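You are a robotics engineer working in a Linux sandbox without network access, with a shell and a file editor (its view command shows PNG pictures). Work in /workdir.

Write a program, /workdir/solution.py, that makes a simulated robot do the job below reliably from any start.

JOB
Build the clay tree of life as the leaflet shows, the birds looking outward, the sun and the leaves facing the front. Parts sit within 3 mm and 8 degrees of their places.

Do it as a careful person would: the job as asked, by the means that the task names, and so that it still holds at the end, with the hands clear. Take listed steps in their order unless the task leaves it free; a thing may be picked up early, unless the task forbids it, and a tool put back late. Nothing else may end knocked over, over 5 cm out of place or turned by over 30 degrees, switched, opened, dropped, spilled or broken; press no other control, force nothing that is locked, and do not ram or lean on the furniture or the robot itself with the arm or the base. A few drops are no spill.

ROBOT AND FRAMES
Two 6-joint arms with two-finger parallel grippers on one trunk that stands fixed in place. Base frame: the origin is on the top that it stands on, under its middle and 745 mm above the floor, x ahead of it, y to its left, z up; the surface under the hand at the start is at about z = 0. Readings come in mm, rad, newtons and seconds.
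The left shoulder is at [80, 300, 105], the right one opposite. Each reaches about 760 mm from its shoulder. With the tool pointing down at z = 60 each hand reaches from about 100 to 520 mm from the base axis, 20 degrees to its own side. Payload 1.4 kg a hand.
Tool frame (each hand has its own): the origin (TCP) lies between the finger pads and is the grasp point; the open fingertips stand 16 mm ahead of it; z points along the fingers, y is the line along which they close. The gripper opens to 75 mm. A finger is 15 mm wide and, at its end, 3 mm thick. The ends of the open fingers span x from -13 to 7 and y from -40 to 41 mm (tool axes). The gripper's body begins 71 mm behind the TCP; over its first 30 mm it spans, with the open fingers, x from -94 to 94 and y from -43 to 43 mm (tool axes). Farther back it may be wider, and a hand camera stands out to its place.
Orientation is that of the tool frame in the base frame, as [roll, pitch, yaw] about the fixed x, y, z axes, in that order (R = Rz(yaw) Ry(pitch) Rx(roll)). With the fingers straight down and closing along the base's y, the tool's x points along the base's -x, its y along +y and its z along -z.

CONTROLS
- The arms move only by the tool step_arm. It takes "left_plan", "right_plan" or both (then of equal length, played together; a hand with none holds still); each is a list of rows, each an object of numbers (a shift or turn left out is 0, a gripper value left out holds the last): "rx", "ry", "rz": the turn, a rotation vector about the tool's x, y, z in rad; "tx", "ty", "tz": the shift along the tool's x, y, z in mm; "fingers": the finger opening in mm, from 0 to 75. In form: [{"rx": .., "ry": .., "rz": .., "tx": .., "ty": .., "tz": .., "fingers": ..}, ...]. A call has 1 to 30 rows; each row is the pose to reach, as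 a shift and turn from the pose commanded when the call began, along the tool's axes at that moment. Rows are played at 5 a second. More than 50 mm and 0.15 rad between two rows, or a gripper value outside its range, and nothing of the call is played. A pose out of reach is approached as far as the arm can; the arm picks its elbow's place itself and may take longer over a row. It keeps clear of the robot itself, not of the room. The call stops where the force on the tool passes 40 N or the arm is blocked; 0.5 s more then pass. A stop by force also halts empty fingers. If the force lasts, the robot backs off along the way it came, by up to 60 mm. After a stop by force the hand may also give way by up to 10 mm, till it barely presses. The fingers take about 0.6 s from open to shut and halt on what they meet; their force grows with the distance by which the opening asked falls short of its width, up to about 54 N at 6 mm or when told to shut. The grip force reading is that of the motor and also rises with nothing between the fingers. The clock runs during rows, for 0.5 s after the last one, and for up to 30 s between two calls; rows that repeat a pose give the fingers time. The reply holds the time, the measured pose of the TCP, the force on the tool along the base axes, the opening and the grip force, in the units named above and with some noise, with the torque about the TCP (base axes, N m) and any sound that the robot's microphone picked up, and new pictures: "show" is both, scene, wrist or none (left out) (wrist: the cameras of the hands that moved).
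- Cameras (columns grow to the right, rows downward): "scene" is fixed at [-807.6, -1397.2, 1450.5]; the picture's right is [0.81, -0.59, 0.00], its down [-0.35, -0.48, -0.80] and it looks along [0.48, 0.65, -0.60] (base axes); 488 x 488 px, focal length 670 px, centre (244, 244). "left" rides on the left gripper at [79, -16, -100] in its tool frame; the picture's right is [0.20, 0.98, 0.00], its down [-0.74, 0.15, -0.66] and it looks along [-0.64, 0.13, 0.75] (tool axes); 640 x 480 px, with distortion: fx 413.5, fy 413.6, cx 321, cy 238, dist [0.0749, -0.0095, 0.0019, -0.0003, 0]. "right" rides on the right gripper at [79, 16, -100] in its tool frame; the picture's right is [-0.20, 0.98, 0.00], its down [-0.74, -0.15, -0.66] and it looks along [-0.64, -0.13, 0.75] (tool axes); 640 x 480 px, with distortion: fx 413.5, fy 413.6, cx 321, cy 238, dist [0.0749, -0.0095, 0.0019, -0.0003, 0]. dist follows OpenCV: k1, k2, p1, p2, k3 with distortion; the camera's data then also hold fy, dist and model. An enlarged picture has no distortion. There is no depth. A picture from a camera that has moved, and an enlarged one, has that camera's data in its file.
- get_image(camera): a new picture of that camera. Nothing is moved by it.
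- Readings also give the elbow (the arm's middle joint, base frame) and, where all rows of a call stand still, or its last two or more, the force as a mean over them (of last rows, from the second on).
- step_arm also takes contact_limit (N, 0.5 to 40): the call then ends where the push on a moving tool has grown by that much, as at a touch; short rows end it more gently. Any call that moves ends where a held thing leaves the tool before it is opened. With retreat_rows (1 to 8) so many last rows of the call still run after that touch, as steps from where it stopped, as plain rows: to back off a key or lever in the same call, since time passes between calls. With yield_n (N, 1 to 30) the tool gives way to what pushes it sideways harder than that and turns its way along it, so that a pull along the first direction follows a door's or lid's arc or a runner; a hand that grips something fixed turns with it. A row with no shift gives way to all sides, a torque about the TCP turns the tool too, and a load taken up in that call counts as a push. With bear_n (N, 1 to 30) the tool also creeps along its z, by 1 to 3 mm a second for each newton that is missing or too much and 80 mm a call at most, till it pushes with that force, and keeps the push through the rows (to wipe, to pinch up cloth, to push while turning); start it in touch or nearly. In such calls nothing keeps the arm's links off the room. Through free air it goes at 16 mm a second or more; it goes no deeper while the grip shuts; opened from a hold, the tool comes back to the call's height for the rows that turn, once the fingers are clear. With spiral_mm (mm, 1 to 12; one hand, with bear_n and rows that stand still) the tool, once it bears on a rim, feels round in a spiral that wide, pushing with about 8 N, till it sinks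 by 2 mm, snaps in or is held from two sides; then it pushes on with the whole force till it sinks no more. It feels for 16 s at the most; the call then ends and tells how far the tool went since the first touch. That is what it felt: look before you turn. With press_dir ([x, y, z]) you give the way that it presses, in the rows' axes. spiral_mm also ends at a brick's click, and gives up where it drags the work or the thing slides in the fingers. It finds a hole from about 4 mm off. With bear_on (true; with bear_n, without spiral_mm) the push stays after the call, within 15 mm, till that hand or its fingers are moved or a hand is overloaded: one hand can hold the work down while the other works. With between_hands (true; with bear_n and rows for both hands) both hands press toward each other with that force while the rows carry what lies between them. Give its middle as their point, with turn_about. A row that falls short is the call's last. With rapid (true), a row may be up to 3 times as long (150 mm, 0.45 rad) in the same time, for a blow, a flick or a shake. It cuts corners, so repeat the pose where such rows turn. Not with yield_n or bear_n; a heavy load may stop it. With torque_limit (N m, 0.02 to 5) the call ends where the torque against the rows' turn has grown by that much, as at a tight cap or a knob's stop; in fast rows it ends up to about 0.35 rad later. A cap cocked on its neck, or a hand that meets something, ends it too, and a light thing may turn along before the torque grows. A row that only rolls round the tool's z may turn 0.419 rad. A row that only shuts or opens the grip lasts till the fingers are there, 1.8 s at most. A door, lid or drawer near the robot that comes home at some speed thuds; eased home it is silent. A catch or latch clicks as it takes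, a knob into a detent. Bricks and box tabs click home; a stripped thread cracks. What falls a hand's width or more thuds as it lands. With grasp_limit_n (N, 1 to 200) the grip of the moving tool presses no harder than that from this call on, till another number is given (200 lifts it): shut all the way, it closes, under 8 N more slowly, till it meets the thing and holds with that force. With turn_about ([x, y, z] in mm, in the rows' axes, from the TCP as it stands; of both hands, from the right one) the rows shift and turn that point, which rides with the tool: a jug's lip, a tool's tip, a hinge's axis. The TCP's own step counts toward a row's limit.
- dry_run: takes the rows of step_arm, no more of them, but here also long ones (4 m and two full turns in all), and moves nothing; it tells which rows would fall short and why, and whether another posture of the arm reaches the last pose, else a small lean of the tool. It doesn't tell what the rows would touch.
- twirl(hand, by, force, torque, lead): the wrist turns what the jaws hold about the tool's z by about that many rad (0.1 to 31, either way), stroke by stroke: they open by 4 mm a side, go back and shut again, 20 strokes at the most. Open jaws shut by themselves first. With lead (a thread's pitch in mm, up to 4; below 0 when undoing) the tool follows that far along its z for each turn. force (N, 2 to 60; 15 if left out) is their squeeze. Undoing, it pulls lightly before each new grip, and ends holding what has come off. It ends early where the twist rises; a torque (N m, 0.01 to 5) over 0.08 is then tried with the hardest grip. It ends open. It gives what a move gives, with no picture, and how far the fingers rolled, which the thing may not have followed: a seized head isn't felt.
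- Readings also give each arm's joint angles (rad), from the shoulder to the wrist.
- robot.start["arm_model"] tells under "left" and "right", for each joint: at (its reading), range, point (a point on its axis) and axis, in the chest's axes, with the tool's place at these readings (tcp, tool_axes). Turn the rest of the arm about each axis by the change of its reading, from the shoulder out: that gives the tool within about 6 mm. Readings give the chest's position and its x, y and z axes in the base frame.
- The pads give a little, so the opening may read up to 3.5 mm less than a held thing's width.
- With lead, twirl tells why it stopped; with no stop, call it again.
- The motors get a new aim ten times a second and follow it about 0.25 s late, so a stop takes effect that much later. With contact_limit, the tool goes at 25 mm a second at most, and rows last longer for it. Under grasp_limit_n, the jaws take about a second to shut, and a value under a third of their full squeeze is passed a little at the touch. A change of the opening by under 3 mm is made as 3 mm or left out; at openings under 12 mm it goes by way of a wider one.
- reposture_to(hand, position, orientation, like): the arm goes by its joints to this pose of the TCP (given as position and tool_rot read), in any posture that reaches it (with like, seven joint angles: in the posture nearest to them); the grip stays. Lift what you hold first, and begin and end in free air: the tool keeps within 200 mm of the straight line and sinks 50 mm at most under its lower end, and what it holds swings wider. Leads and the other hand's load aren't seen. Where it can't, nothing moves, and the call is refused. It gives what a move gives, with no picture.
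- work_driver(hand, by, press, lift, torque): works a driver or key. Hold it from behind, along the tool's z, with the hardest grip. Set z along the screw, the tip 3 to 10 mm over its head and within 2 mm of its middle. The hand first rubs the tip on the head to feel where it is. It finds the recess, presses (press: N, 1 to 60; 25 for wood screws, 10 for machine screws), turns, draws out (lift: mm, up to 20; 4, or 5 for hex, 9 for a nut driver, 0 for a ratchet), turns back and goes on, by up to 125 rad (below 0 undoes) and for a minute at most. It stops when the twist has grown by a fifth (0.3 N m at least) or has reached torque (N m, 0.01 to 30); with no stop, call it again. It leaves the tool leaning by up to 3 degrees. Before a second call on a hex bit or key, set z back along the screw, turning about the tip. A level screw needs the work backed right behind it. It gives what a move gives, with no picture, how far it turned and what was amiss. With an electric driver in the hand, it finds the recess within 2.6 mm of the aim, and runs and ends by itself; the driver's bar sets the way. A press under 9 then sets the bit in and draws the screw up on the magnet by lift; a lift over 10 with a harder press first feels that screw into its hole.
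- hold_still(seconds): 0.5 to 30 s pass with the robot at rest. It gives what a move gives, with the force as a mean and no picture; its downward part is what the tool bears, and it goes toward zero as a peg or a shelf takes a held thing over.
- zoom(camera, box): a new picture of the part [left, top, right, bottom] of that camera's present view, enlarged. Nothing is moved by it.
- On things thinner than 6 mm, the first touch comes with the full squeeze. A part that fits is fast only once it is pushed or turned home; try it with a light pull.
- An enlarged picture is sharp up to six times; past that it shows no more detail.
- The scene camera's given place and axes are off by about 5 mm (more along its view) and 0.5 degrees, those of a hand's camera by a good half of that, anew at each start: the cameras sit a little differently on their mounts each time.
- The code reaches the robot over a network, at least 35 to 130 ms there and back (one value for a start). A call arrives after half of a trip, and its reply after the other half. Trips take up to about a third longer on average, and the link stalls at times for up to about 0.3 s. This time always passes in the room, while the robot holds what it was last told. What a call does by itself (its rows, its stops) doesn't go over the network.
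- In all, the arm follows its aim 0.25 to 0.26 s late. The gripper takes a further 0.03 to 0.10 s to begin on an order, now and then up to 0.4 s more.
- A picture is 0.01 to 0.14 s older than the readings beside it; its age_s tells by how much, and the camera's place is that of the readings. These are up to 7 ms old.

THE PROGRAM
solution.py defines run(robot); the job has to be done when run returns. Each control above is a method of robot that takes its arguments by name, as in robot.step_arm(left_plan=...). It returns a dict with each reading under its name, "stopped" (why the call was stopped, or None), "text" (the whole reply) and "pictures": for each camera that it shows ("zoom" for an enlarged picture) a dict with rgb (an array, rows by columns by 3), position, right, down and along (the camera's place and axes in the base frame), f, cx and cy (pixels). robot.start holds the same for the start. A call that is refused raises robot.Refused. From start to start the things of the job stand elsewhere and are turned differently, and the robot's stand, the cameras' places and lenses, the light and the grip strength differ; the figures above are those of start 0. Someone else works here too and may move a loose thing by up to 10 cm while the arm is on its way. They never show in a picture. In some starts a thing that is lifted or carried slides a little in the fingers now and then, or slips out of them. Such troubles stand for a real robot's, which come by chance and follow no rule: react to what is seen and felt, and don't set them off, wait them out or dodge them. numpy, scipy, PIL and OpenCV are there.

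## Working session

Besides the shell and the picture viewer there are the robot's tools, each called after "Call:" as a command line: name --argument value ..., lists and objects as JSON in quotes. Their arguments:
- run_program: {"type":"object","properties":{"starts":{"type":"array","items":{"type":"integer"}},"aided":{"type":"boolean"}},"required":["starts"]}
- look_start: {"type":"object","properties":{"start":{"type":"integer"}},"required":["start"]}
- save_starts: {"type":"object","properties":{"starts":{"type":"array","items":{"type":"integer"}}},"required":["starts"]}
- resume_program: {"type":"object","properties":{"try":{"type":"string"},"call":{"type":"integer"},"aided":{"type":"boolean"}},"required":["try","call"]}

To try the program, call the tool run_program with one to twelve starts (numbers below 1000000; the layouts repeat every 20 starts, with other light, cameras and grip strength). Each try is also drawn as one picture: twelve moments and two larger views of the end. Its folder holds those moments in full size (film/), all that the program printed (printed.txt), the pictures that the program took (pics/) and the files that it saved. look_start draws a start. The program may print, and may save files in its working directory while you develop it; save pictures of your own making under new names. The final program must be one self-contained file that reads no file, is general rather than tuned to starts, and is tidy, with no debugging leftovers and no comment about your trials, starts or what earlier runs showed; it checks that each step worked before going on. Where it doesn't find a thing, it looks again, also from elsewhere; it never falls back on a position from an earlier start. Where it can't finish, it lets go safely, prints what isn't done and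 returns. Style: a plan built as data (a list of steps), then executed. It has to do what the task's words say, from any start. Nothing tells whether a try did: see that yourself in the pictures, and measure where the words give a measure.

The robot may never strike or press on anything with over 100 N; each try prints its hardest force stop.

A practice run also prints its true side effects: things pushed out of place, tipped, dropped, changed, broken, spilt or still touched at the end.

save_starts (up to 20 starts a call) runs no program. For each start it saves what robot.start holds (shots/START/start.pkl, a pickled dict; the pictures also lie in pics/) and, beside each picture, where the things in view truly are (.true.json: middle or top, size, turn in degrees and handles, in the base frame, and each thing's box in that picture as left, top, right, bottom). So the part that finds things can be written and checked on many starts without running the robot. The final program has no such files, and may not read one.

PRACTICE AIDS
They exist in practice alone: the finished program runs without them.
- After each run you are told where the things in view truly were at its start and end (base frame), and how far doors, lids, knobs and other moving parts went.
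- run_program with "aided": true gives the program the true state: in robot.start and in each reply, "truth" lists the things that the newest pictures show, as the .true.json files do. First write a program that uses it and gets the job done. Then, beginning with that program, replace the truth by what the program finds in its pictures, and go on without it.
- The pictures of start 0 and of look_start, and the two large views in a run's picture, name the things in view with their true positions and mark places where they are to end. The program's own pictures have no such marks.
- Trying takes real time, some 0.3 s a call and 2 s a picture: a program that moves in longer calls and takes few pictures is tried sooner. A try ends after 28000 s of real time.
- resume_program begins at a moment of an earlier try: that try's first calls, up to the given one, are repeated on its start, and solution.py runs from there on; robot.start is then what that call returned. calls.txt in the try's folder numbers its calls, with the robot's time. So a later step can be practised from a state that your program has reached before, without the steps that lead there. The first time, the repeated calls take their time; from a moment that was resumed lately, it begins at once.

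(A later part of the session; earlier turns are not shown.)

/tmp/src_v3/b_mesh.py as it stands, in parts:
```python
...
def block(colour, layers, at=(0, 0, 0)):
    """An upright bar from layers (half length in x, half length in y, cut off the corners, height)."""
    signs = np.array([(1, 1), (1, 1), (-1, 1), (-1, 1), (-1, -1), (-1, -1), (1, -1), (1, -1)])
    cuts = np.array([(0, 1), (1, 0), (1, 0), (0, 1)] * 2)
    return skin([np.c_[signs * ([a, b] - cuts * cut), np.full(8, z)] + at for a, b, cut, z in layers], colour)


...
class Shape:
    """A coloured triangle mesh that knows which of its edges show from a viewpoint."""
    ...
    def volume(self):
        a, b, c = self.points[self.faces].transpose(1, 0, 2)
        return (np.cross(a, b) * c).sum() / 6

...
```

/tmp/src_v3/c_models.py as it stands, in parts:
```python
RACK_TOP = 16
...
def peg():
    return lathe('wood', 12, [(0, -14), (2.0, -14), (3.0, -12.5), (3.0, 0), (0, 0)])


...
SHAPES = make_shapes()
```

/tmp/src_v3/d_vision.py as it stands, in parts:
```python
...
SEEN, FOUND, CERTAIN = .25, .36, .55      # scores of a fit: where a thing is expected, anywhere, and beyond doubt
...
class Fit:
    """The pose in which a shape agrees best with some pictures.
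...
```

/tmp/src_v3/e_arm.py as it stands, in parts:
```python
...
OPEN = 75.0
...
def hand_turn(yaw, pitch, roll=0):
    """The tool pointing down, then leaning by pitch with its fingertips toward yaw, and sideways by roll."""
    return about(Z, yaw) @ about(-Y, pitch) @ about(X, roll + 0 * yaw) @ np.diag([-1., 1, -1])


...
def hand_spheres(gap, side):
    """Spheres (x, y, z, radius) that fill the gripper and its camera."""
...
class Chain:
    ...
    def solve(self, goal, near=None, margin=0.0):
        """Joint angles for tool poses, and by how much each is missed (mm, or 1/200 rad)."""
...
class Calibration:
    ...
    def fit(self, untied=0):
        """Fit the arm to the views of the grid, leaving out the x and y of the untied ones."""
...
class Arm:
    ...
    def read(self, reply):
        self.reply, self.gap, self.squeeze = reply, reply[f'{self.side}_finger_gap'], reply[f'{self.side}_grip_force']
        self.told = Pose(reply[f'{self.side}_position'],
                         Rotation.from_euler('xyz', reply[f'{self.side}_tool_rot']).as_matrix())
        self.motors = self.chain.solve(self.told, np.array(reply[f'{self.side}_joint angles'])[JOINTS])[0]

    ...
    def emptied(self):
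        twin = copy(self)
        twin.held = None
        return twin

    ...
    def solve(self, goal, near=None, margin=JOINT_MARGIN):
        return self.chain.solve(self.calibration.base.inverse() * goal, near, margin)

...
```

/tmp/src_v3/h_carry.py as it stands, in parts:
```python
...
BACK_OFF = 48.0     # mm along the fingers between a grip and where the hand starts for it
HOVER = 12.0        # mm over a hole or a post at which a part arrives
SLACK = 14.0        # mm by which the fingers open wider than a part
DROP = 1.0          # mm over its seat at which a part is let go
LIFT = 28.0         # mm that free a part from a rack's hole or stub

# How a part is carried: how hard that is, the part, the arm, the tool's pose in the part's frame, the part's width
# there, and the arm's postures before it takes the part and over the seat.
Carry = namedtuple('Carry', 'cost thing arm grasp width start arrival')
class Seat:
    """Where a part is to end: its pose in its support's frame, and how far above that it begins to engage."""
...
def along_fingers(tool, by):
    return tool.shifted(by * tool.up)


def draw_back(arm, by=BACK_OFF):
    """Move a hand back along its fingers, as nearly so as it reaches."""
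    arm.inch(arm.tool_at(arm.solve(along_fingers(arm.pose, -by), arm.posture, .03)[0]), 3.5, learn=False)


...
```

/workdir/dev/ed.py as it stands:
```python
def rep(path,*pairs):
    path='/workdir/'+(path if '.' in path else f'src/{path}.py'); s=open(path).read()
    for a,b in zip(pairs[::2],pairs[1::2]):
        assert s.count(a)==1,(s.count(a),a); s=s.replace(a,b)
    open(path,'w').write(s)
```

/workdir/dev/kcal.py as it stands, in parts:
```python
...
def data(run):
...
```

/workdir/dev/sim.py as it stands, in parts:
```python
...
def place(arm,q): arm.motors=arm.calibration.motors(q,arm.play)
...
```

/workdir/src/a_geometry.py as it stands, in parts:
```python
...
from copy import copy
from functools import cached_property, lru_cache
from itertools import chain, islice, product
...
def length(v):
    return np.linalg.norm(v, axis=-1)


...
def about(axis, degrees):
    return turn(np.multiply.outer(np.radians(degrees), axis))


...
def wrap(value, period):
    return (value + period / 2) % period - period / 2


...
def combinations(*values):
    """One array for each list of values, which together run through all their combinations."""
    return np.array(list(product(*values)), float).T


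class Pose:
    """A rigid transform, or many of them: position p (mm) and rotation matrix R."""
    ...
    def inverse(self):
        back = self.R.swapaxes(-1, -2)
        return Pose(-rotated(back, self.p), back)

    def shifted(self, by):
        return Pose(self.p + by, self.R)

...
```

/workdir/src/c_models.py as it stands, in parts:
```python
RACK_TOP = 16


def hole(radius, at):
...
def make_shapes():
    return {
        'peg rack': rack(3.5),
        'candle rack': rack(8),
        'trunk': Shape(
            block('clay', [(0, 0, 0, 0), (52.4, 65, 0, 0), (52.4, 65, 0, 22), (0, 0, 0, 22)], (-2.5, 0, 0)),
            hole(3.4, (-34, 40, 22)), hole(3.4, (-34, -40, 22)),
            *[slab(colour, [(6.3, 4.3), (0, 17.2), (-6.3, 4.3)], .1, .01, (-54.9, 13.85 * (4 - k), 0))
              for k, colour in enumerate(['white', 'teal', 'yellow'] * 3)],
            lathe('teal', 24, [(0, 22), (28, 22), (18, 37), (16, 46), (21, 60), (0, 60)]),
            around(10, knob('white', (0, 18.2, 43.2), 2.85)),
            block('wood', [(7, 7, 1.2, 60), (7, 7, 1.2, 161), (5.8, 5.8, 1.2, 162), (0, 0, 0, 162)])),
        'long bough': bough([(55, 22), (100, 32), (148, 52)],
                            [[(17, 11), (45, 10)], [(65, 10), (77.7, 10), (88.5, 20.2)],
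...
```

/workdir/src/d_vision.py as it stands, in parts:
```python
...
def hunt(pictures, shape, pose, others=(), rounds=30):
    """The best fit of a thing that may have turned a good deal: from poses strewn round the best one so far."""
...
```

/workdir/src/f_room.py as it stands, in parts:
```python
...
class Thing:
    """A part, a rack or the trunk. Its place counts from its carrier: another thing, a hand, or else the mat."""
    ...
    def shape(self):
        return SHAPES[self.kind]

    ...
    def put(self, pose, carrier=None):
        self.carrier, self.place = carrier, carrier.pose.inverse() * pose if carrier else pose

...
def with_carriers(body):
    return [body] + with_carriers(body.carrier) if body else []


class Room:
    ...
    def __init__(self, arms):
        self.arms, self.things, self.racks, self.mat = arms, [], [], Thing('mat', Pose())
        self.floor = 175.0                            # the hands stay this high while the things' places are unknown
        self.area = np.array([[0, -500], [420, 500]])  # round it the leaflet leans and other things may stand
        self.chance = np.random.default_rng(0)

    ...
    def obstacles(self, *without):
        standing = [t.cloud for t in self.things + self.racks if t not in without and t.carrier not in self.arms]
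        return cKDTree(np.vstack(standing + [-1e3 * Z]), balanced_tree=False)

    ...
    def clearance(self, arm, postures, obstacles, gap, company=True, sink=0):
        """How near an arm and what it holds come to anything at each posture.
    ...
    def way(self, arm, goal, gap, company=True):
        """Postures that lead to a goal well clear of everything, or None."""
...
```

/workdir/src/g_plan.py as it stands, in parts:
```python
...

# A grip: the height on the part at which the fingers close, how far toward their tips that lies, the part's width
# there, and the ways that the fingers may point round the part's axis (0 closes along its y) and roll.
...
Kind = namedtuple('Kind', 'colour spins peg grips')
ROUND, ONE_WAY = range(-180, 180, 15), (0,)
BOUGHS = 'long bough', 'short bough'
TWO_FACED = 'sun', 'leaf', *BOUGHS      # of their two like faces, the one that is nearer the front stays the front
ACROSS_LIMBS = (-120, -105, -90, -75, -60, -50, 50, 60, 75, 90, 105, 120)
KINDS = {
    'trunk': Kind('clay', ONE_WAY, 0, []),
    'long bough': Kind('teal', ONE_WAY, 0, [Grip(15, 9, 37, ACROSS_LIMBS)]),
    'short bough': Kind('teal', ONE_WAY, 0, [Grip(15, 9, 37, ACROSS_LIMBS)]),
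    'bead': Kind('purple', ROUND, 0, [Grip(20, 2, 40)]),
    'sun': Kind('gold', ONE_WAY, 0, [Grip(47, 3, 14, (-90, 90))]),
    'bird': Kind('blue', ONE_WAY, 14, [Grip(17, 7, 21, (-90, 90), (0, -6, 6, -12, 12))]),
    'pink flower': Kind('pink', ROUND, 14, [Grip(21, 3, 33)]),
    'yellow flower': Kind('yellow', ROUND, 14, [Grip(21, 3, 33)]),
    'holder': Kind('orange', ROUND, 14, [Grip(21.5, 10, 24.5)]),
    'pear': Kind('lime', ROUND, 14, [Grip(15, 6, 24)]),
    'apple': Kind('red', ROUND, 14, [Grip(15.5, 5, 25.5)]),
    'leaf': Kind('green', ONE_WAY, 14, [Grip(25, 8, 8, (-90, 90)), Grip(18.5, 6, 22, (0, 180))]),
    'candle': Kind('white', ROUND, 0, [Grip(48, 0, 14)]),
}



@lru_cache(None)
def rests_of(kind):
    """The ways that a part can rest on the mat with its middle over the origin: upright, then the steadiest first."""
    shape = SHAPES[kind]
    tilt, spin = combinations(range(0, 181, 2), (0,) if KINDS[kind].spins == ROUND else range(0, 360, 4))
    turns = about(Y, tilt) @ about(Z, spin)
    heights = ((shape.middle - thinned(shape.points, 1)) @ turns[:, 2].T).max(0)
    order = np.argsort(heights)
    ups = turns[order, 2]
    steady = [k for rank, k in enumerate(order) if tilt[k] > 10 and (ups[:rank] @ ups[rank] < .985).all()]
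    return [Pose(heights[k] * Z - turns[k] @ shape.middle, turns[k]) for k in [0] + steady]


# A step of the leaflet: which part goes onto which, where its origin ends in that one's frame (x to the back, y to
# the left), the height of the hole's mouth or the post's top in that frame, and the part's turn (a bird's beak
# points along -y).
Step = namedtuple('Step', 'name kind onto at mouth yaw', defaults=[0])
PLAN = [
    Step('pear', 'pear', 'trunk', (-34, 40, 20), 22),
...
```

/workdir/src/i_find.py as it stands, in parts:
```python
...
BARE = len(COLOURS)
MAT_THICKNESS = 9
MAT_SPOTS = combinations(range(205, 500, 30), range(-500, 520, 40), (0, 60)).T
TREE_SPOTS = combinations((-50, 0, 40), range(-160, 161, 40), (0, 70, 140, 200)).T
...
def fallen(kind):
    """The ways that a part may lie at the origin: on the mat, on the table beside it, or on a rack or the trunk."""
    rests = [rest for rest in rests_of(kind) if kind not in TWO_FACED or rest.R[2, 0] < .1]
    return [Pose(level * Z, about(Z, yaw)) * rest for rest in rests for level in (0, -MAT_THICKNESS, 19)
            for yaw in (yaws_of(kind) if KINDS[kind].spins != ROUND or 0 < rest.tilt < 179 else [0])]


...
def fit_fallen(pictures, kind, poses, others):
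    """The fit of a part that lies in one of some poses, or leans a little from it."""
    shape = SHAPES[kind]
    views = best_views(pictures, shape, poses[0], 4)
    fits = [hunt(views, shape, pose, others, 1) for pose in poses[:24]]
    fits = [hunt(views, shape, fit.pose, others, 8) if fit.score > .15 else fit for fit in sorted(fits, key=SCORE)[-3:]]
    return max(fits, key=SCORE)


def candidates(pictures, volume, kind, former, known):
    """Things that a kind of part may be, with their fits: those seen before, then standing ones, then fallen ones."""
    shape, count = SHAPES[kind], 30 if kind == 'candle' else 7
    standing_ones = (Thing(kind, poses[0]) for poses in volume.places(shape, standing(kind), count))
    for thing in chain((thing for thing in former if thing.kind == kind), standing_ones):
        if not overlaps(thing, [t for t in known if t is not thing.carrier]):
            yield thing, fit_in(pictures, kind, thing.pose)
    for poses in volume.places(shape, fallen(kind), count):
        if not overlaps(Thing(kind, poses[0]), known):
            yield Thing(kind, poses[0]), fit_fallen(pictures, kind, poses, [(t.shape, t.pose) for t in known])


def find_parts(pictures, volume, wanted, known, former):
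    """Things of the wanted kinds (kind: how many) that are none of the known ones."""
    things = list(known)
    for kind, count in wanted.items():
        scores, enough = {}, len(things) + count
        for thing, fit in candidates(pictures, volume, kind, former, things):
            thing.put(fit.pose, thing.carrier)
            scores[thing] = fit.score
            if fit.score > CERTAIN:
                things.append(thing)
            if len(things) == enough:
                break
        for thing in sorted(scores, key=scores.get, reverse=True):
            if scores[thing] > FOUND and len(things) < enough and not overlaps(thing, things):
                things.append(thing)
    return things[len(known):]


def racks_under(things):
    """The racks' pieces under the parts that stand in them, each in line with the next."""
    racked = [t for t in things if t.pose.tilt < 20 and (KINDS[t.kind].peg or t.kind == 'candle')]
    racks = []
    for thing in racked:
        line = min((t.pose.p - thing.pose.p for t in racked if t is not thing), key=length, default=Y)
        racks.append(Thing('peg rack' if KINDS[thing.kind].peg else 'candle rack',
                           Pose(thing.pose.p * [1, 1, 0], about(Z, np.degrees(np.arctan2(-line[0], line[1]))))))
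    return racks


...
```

View /tmp/m.png

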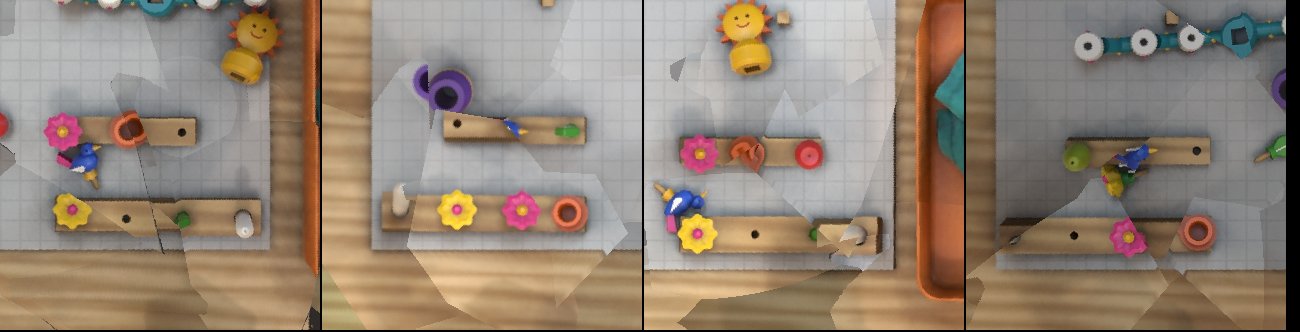

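```bash
cd /workdir/dev; grep -n "\.colour" ../src/*; cat > /tmp/e.py <<'EOF'
from ed import rep
rep('i_find',
"""    fits = [hunt(views, shape, pose, others, 1) for pose in poses[:24]]
    fits = [hunt(views, shape, fit.pose, others, 8) if fit.score > .15 else fit for fit in sorted(fits, key=SCORE)[-3:]]
    return max(fits, key=SCORE)
""","""    fits = [hunt(views, shape, pose, others, 1) for pose in poses[:16]]
    if max(map(SCORE, fits)) > .12:
        fits += [hunt(views, shape, pose, others, 1) for pose in poses[16:30 if kind in BOUGHS else 100]]
        fits = [hunt(views, shape, fit.pose, others, 8) for fit in sorted(fits, key=SCORE)[-4:]]
    best = max(fits, key=SCORE)
    if kind == 'candle':      # a strip of the white mat looks like one, but has no ends
        best.score = min(Fit(views, shape, best.pose, [.5] * 6, others, 0, (height * Z, 7.2)).score for height in (0, 76))
    return best
""",
"""    for poses in volume.places(shape, fallen(kind), count):
""","""    for poses in volume.places(shape, fallen(kind), count) if former else ():
""",
"""            if fit.score > CERTAIN:
                things.append(thing)
""","""            if fit.score > (FOUND if thing in former else CERTAIN):
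                things.append(thing)
""",
"""    \"\"\"The racks' pieces under the parts that stand in them, each in line with the next.\"\"\"
    racked = [t for t in things if t.pose.tilt < 20 and (KINDS[t.kind].peg or t.kind == 'candle')]
    racks = []
""","""    \"\"\"The stubs and the racks' pieces under the parts that stand on them, each piece in line with the next.\"\"\"
    racked = [t for t in things if t.pose.tilt < 20 and (KINDS[t.kind].peg or t.kind == 'candle')]
    racks = [Thing('stub', t.pose) for t in things if t.pose.tilt < 20 and t not in racked]
""")
rep('c_models',"""        'candle rack': rack(8),
""","""        'candle rack': rack(8),
        'stub': Shape(block('wood', [(6, 6, 0, 0), (6, 6, 0, 14), (0, 0, 0, 14)])),
""")
s=open('/workdir/src/g_plan.py').read()
a=s.index('# A grip:'); b=s.index('\n\n@lru_cache')
s=s[:a]+'''ROUND, ONE_WAY = range(-180, 180, 15), (0,)
BOUGHS = 'long bough', 'short bough'
TWO_FACED = 'sun', 'leaf', *BOUGHS      # of their two like faces, the one that is nearer the front stays the front

# A grip: the height on the part at which the fingers close, how far toward their tips that lies, the part's width
# there; the ways that the fingers may point round the part's axis (0 closes along its y), roll, and lean from that
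# axis; and how far beside the axis they close.
Grip = namedtuple('Grip', 'height depth width yaws rolls pitches aside', defaults=[ROUND, (0,), range(0, 85, 5), 0])
ALONG_X, ALONG_Y = (-90, 90), (0, 180)
ACROSS_LIMBS = -120, -105, -90, -75, -60, -50, 50, 60, 75, 90, 105, 120


def any_way(height, depth, width, yaws=ROUND, rolls=(0,)):
    return Grip(height, depth, width, yaws, rolls, (*range(-170, 0, 10), *range(0, 120, 5), *range(120, 190, 10)))


def by_sockets(*places):
    return [Grip(z - 10.4, 5, 21, ROUND, (-90, 90), (0,), side * y) for y, z in places for side in (1, -1)]


# A kind of part: the turns about its axis that leave it as it was, its peg's length, its grips where it stands and
# where it lies.
Kind = namedtuple('Kind', 'spins peg grips lying_grips')
KINDS = {
    'trunk': Kind(ONE_WAY, 0, [Grip(125, 3, 14, ALONG_X + ALONG_Y)], []),
    'long bough': Kind(ONE_WAY, 0, [Grip(15, 9, 37, ACROSS_LIMBS)], by_sockets((55, 22), (100, 32))),
    'short bough': Kind(ONE_WAY, 0, [Grip(15, 9, 37, ACROSS_LIMBS)], by_sockets((50, 28), (94, 46))),
    'bead': Kind(ROUND, 0, [Grip(20, 2, 40)], [any_way(20, 3, 41)]),
    'sun': Kind(ONE_WAY, 0, [Grip(47, 3, 14, ALONG_X)], [any_way(11, 5, 37.5, (0, 15, 165, 180, 195, -15))]),
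    'bird': Kind(ONE_WAY, 14, [Grip(17, 7, 21, ALONG_X, (0, -6, 6, -12, 12))],
                 [any_way(26, 11, 53, (0, 15, 165, 180, 195, -15)), any_way(16, 8, 21, ALONG_X, (0, -12, 12))]),
    'pink flower': Kind(ROUND, 14, [Grip(21, 3, 33)], [any_way(21, 6, 33)]),
    'yellow flower': Kind(ROUND, 14, [Grip(21, 3, 33)], [any_way(21, 6, 33)]),
    'holder': Kind(ROUND, 14, [Grip(21.5, 10, 24.5)], [any_way(19.5, 9, 24.5), any_way(9, 6, 33)]),
    'pear': Kind(ROUND, 14, [Grip(15, 6, 24)], [any_way(12, 9, 24)]),
    'apple': Kind(ROUND, 14, [Grip(15.5, 5, 25.5)], [any_way(13, 8, 25.5)]),
    'leaf': Kind(ONE_WAY, 14, [Grip(25, 8, 8, ALONG_X), Grip(18.5, 6, 22, ALONG_Y)],
                 [any_way(18.5, 13, 22, ALONG_Y), any_way(18.5, 10, 8, ALONG_X)]),
    'candle': Kind(ROUND, 0, [Grip(48, 0, 14)], [any_way(45, 11.5, 14)]),
}
'''+s[b:]
open('/workdir/src/g_plan.py','w').write(s)

s=open('/workdir/src/h_carry.py').read()
a=s.index('@lru_cache(None)\ndef grasps_of')
s=s[:a]+'''def lies(pose):
    return pose.tilt > 20


@lru_cache(None)
def grasps_of(kind, grip):
    """The tool's poses in a part's frame for a grip, how awkward each is, and which two of them are as good as one."""
    yaw, pitch, roll = combinations(grip.yaws, grip.pitches, grip.rolls)
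    turns = hand_turn(yaw, pitch, roll)
    grasps = Pose([0, grip.aside, grip.height] - turns @ [-1, 0, grip.depth], turns)
    awkward = np.abs(pitch - 25) / 25 + np.clip(20 - pitch, 0, 40) / 12 + np.abs(roll) / 10
    if grip in KINDS[kind].lying_grips:
        spheres, part = hand_spheres(round(grip.width + 5), 0), cKDTree(SHAPES[kind].cloud)
        awkward[(part.query(grasps(spheres[:, :3]), distance_upper_bound=31)[0] < spheres[:, 3]).any(1)] = np.inf
    spin = wrap(yaw - yaw[:, None], 360)
    alike = (pitch == pitch[:, None]) & (roll == roll[:, None]) & np.isin(spin, wrap(np.array(KINDS[kind].spins), 360))
    return grasps, awkward, alike


def twins_of(thing):
    """The poses that a part may be said to have, with what it costs to turn its front to the back."""
    pose = thing.pose
    if thing.kind in TWO_FACED:
        return [(pose, 0), (pose * Pose(R=about(Z, 180)), 0 if lies(pose) else 50)]
    if KINDS[thing.kind].spins != ROUND or not lies(pose):
        return [(pose, 0)]
    level = pose * Pose(R=about(Z, np.degrees(np.arctan2(pose.R[2, 1], pose.R[2, 0]))))
    return [(level, 0)] + [(level * Pose(40 * Z, about(Y, 180)), 0)] * (thing.kind == 'bead')


def rack_stops(room, thing):
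    """The empty holes of the racks, as seats for a part with a peg."""
    kind, footprints = KINDS[thing.kind], cKDTree(room.obstacles(thing, *room.racks).data[:, :2])
    racks = [rack for rack in room.racks if rack.kind == 'peg rack' and footprints.query(rack.pose.p[:2])[0] > 30]
    racks.sort(key=lambda rack: length(rack.pose.p - HANDY))
    for yaws in [ONE_WAY] if kind.spins == ROUND else [(0, 180), (90, -90)]:
        for rack, yaw in product(racks, yaws):
            yield Seat(rack, Pose(RACK_TOP * Z, about(Z, yaw - rack.pose.yaw)), kind.peg, kind.peg)


def mat_stops(room, thing, rests, apart):
    """Free places on the mat, at least so far apart, as seats for a part in some of its ways of resting."""
    footprints, used = cKDTree(room.obstacles(thing).data[:, :2]), []
    for spot in sorted(room.spots, key=lambda spot: length(spot - HANDY)):
        if len(used) < 10 and all(length(spot - other) >= apart for other in used):
            places = [Pose(spot, about(Z, yaw)) * rest for rest in rests for yaw in (
                range(0, 360, 45) if lies(rest) else ONE_WAY if KINDS[thing.kind].spins == ROUND else (0, 180))]
            places = [place for place in places if footprints.query(place(thing.shape.cloud)[::5, :2])[0].min() > 22]
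            used += [spot] * bool(places)
            yield from (Seat(room.mat, place, 0, 0) for place in places)


class Planner:
    """Chooses the arm and the grip for a part, and where to set it down if no grip serves all the way."""

    def __init__(self, room, thing):
        self.room, self.thing, self.kind, self.obstacles = room, thing, KINDS[thing.kind], room.obstacles(thing)
        self.taking, self.giving = cache(self.taking), cache(self.giving)

    def efforts(self, arm, pose, grasps, width, rise):
        """How hard it is to take or leave the part at a pose with each of some grasps (inf: it can't be done).

        Also gives the postures with the hand drawn back along its fingers, and with the part lifted by rise.
        What the part stands on may be nearly touched, everything else needs more room.
        """
        cloud, tools, arm = self.obstacles.data, pose * grasps, arm.emptied()
        under = length(cloud - pose.p) < 24
        surroundings = [cKDTree(np.vstack([points, -1e3 * Z]), balanced_tree=False) for points in (cloud[~under], cloud[under])]
        off_mat = MAT_THICKNESS * (pose(self.thing.shape.points)[:, 2].min() < -.6 * MAT_THICKNESS)
        spheres = hand_spheres(round(width), arm.sign)
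        k = np.flatnonzero((tools(spheres[:, :3])[..., 2] - spheres[:, 3]).min(1) > -off_mat)
        cost, (at, lifted, back) = np.full(len(tools.p), np.inf), np.zeros((3, len(tools.p), 6))
        if len(k):
            at[k], miss = arm.solve(tools[k])
            lifted[k], lifted_miss = arm.solve(tools[k].shifted(rise * Z), at[k])
            back[k], back_miss = arm.solve(along_fingers(tools[k], -BACK_OFF), at[k])
            cost[k] = np.where((np.maximum(miss, lifted_miss) < .3) & (back_miss < 12), back_miss / 10, np.inf)
        margin = np.minimum([at, lifted] - arm.chain.low, arm.chain.high - [at, lifted]).min((0, 2))
        cost += 12 * np.maximum(.2 - margin, 0) + 2 * (np.maximum(at[:, 1] - .8, 0) + np.maximum(.9 - at[:, 2], 0))
        stations = [(back, share, min(width + SLACK, OPEN)) for share in (0, .3, .65, 1)]
        stations += [(lifted, share, width) for share in np.linspace(0, 1, int(rise / 15) + 2)]
        for obstacles, least, enough, sink in zip(surroundings, (2.5, .5), (14, 5), (12, 0)):
            free = np.full(len(cost), np.inf)
            for end, share, gap in stations:
                k = np.flatnonzero((cost < np.inf) & (free > least))
                if len(k):
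                    free[k] = np.minimum(free[k], self.room.clearance(arm, at[k] + share * (end[k] - at[k]), obstacles,
                                                                      gap, company=False, sink=sink + off_mat))
            cost += np.where(free > least, 2.5 * np.maximum(1 - free / enough, 0), np.inf)
        return cost, back, lifted

    def seating(self, arm, grasps, width, seat):
        """How hard it is to seat the part with each of some grasps, in sight of the hand's camera; the postures over it."""
        cost, _, over = self.efforts(arm, seat.pose(DROP), grasps, width, seat.rise + HOVER)
        cameras = (seat.pose(seat.rise) * grasps)(arm.calibration.mount.p)
        sight = np.linspace(seat.support.pose(seat.mouth), cameras, 24)[6:]
        return cost + 2 * (self.obstacles.query(sight, distance_upper_bound=4)[0].min(0) < 4), over

    def taking(self, arm, grip, start):
        grasps, awkward, _ = grasps_of(self.thing.kind, grip)
        cost, before, _ = self.efforts(arm, start, grasps, grip.width, lift_for(self.thing))
        return cost + awkward, before

    def giving(self, arm, grip, seat):
        return self.seating(arm, grasps_of(self.thing.kind, grip)[0], grip.width, seat)

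    def carry(self, start, seat):
        """The arm and grip that can best take the part from a pose to a seat."""
        best = Carry(np.inf, *[None] * 6)
        for arm, grip in product(self.room.arms, self.kind.lying_grips if lies(start) else self.kind.grips):
            taking, before = self.taking(arm, grip, start)
            if taking.min() >= best.cost:
                continue
            (giving, over), (grasps, _, alike) = self.giving(arm, grip, seat), grasps_of(self.thing.kind, grip)
            a, b = np.nonzero(alike & (taking < np.inf)[:, None] & (giving < np.inf))
            cost = taking[a] + giving[b] + .3 * np.abs(before[a] - over[b]).max(1) + length(seat.pose().p - start.p) / 120
            if cost.min(initial=np.inf) < best.cost:
                a, b = a[cost.argmin()], b[cost.argmin()]
                best = Carry(cost.min(), self.thing, arm, grasps[a], grip.width, before[a], over[b])
        return best

    def onward(self, arm, width, seat):
        """The carry to a seat of the part as it lies in a hand."""
        spins, grasp = np.array(self.kind.spins), self.thing.place.inverse()
        cost, over = self.seating(arm, Pose(np.zeros((len(spins), 3)), about(Z, spins)) * grasp, width, seat)
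        cost += .3 * np.abs(over - arm.posture).max(1)
        return Carry(cost.min(), self.thing, arm, grasp, width, None, over[cost.argmin()])

    def targets(self, seat):
        """A seat, then stops from which the part can be brought on to it, each with the effort that is then left."""
        room, thing, rests, targets = self.room, self.thing, rests_of(self.thing.kind), [(seat, 0)]
        yield targets[0]
        upright = rack_stops(room, thing) if self.kind.peg else mat_stops(room, thing, rests[:1], 30)
        for stop in chain(upright, mat_stops(room, thing, [rest for rest in rests if 60 < rest.tilt < 112][:2], 60)):
            start = stop.pose()
            left = min(self.carry(start, target).cost + left for target, left in targets[:12])
            if left < np.inf:
                targets.append((stop, left + 3))
                yield targets[-1]

    def fetch(self, seat):
        """The next carry that brings the part to a seat or nearer to it, and where that carry ends; None if none does."""
        twins, options = twins_of(self.thing), []
        for target, left in self.targets(seat):
            options += [(carry.cost + left + penalty, target, carry, pose, penalty) for pose, penalty in twins
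                        for carry in [self.carry(pose, target)] if carry.cost < np.inf]
            if sum(not option[-1] for option in options) >= (1 if target is seat else 5):
                break
        if options:
            _, target, carry, pose, _ = min(options, key=lambda option: option[0])
            self.thing.put(pose, self.thing.carrier)
            return target, carry


'''
s=s.replace("""def draw_back(""","""def lift_for(thing):
    return thing.seat.rise + HOVER if thing.seat else LIFT


def draw_back(""").replace("""
# How a part is carried""","""HANDY = 280 * X     # a spot that both hands reach well

# How a part is carried""")
open('/workdir/src/h_carry.py','w').write(s)
rep('a_geometry',"from functools import cached_property, lru_cache","from functools import cache, cached_property, lru_cache")
rep('i_find',"MAT_THICKNESS = 9\n","")
rep('c_models',"RACK_TOP = 16\n","RACK_TOP = 16\nMAT_THICKNESS = 9\n")
rep('f_room',"""        standing = [t.cloud for t in self.things + self.racks if t not in without and t.carrier not in self.arms]
""","""        standing = [t.cloud for t in self.things + self.racks if {*without, *self.arms}.isdisjoint(with_carriers(t))]
""",
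"""        self.chance = np""","""        self.spots = []                               # points all over the mat
        self.chance = np""")
EOF
./py /tmp/e.py; sed -i 's/@lru_cache(None)/@cache/' ../src/*.py; grep -n "obstacles(" ../src/*.py | cut -c1-170
```

```text
../src/f_room.py:66:    def obstacles(self, *without):
../src/f_room.py:102:        ends, obstacles = np.array([arm.posture, goal]), self.obstacles()
../src/f_room.py:165:        obstacles = self.obstacles()
../src/f_room.py:178:        postures = postures[self.clearance(arm, postures, self.obstacles(), OPEN) > 22]
../src/f_room.py:202:        obstacles, other = self.obstacles(), self.other(arm)
../src/h_carry.py:83:    kind, footprints = KINDS[thing.kind], cKDTree(room.obstacles(thing, *room.racks).data[:, :2])
../src/h_carry.py:93:    footprints, used = cKDTree(room.obstacles(thing).data[:, :2]), []
../src/h_carry.py:107:        self.room, self.thing, self.kind, self.obstacles = room, thing, KINDS[thing.kind], room.obstacles(thing)
../src/k_job.py:73:            cloud = room.obstacles().data[:-1, :2]
../src/k_job.py:132:                if room.clearance(arm, arm.posture, room.obstacles(), arm.gap, company=False)[0] > 6:
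```

```bash
cd /workdir && ls -la . src dev && wc -l src/*
```

```text
.:
total 156
drwxr-xr-x  9 agent agent   4096 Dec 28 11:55 .
drwxr-xr-x 22 root  root    4096 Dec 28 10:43 ..
drwxr-xr-x  2 agent agent   4096 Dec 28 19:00 __pycache__
drwxr-xr-x  2 agent agent   4096 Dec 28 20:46 dev
drwxr-xr-x  2 agent agent   4096 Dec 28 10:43 pics
drwxr-xr-x 59 agent agent   4096 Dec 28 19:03 runs
drwxr-xr-x 22 agent agent   4096 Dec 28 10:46 shots
-rw-r--r--  1 agent agent 113426 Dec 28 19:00 solution.py
drwxr-xr-x  2 agent agent   4096 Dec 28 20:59 src
drwxr-xr-x  3 agent agent   4096 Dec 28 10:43 start0

dev:
total 180
drwxr-xr-x 2 agent agent 4096 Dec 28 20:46 .
drwxr-xr-x 9 agent agent 4096 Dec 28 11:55 ..
-rw-r--r-- 1 agent agent 1283 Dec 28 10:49 base.py
-rwxr-xr-x 1 agent agent  231 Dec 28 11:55 build.sh
-rw-r--r-- 1 agent agent  257 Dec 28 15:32 cal_data.py
-rw-r--r-- 1 agent agent  242 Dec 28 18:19 ed.py
-rw-r--r-- 1 agent agent 1640 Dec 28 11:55 fake.py
-rw-r--r-- 1 agent agent 1747 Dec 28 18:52 fallen.py
-rw-r--r-- 1 agent agent  985 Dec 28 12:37 fits.py
-rwxr-xr-x 1 agent agent  140 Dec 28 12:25 go.sh
-rw-r--r-- 1 agent agent 3454 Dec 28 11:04 grid.py
-rw-r--r-- 1 agent agent 6880 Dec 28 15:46 hooks.py
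-rw-r--r-- 1 agent agent 2370 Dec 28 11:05 kcal.py
-rw-r--r-- 1 agent agent 2189 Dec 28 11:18 kcal2.py
-rw-r--r-- 1 agent agent 2329 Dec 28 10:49 kin.py
-rwxr-xr-x 1 agent agent  133 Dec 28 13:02 lg.sh
-rw-r--r-- 1 agent agent 4210 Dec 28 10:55 lib0.py
-rw-r--r-- 1 agent agent 7010 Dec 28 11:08 lib1.py
-rw-r--r-- 1 agent agent  635 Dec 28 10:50 mont.py
-rw-r--r-- 1 agent agent 2493 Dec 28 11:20 poses.py
-rwxr-xr-x 1 agent agent   99 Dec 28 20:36 py
-rw-r--r-- 1 agent agent  254 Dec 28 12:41 r0.py
-rw-r--r-- 1 agent agent 1246 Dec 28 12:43 r1.py
-rw-r--r-- 1 agent agent 1258 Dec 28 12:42 r2.py
-rw-r--r-- 1 agent agent 1796 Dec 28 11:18 rect.py
-rw-r--r-- 1 agent agent 2681 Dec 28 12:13 refine.py
-rw-r--r-- 1 agent agent 1856 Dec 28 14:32 replay.py
-rw-r--r-- 1 agent agent  906 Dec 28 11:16 show.py
-rw-r--r-- 1 agent agent 2497 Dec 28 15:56 sim.py
-rw-r--r-- 1 agent agent  845 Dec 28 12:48 stub.py
-rw-r--r-- 1 agent agent  737 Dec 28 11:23 t1.py
-rw-r--r-- 1 agent agent 1307 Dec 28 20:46 t_fallen.py
-rw-r--r-- 1 agent agent 1831 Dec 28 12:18 t_find.py
-rw-r--r-- 1 agent agent 1432 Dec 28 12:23 t_plan.py
-rw-r--r-- 1 agent agent 1444 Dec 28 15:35 tab.py
-rw-r--r-- 1 agent agent 2938 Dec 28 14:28 vt.py
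-rw-r--r-- 1 agent agent 1108 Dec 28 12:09 why.py
-rw-r--r-- 1 agent agent  955 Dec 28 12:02 x_back.py
-rw-r--r-- 1 agent agent 2708 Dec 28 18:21 x_drop.py
-rw-r--r-- 1 agent agent  984 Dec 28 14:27 x_dry.py
-rw-r--r-- 1 agent agent  350 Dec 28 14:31 x_go.py
-rw-r--r-- 1 agent agent 1353 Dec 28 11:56 x_survey.py

src:
total 136
drwxr-xr-x 2 agent agent  4096 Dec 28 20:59 .
drwxr-xr-x 9 agent agent  4096 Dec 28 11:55 ..
-rw-r--r-- 1 agent agent  3891 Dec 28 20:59 a_geometry.py
-rw-r--r-- 1 agent agent  6664 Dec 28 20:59 b_mesh.py
-rw-r--r-- 1 agent agent  5690 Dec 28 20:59 c_models.py
-rw-r--r-- 1 agent agent 15553 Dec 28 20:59 d_vision.py
-rw-r--r-- 1 agent agent  3701 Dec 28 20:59 d_zgrid.py
-rw-r--r-- 1 agent agent 18406 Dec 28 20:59 e_arm.py
-rw-r--r-- 1 agent agent 11385 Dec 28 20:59 f_room.py
-rw-r--r-- 1 agent agent  4796 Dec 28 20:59 g_plan.py
-rw-r--r-- 1 agent agent 11532 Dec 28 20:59 h_carry.py
-rw-r--r-- 1 agent agent 12509 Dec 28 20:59 i_find.py
-rw-r--r-- 1 agent agent  3913 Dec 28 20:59 i_sight.py
-rw-r--r-- 1 agent agent  7724 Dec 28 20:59 j_work.py
-rw-r--r-- 1 agent agent  7614 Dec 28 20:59 k_job.py
   127 src/a_geometry.py
   141 src/b_mesh.py
    98 src/c_models.py
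   296 src/d_vision.py
    68 src/d_zgrid.py
   351 src/e_arm.py
   215 src/f_room.py
    83 src/g_plan.py
   204 src/h_carry.py
   238 src/i_find.py
    75 src/i_sight.py
   165 src/j_work.py
   168 src/k_job.py
  2229 total
```

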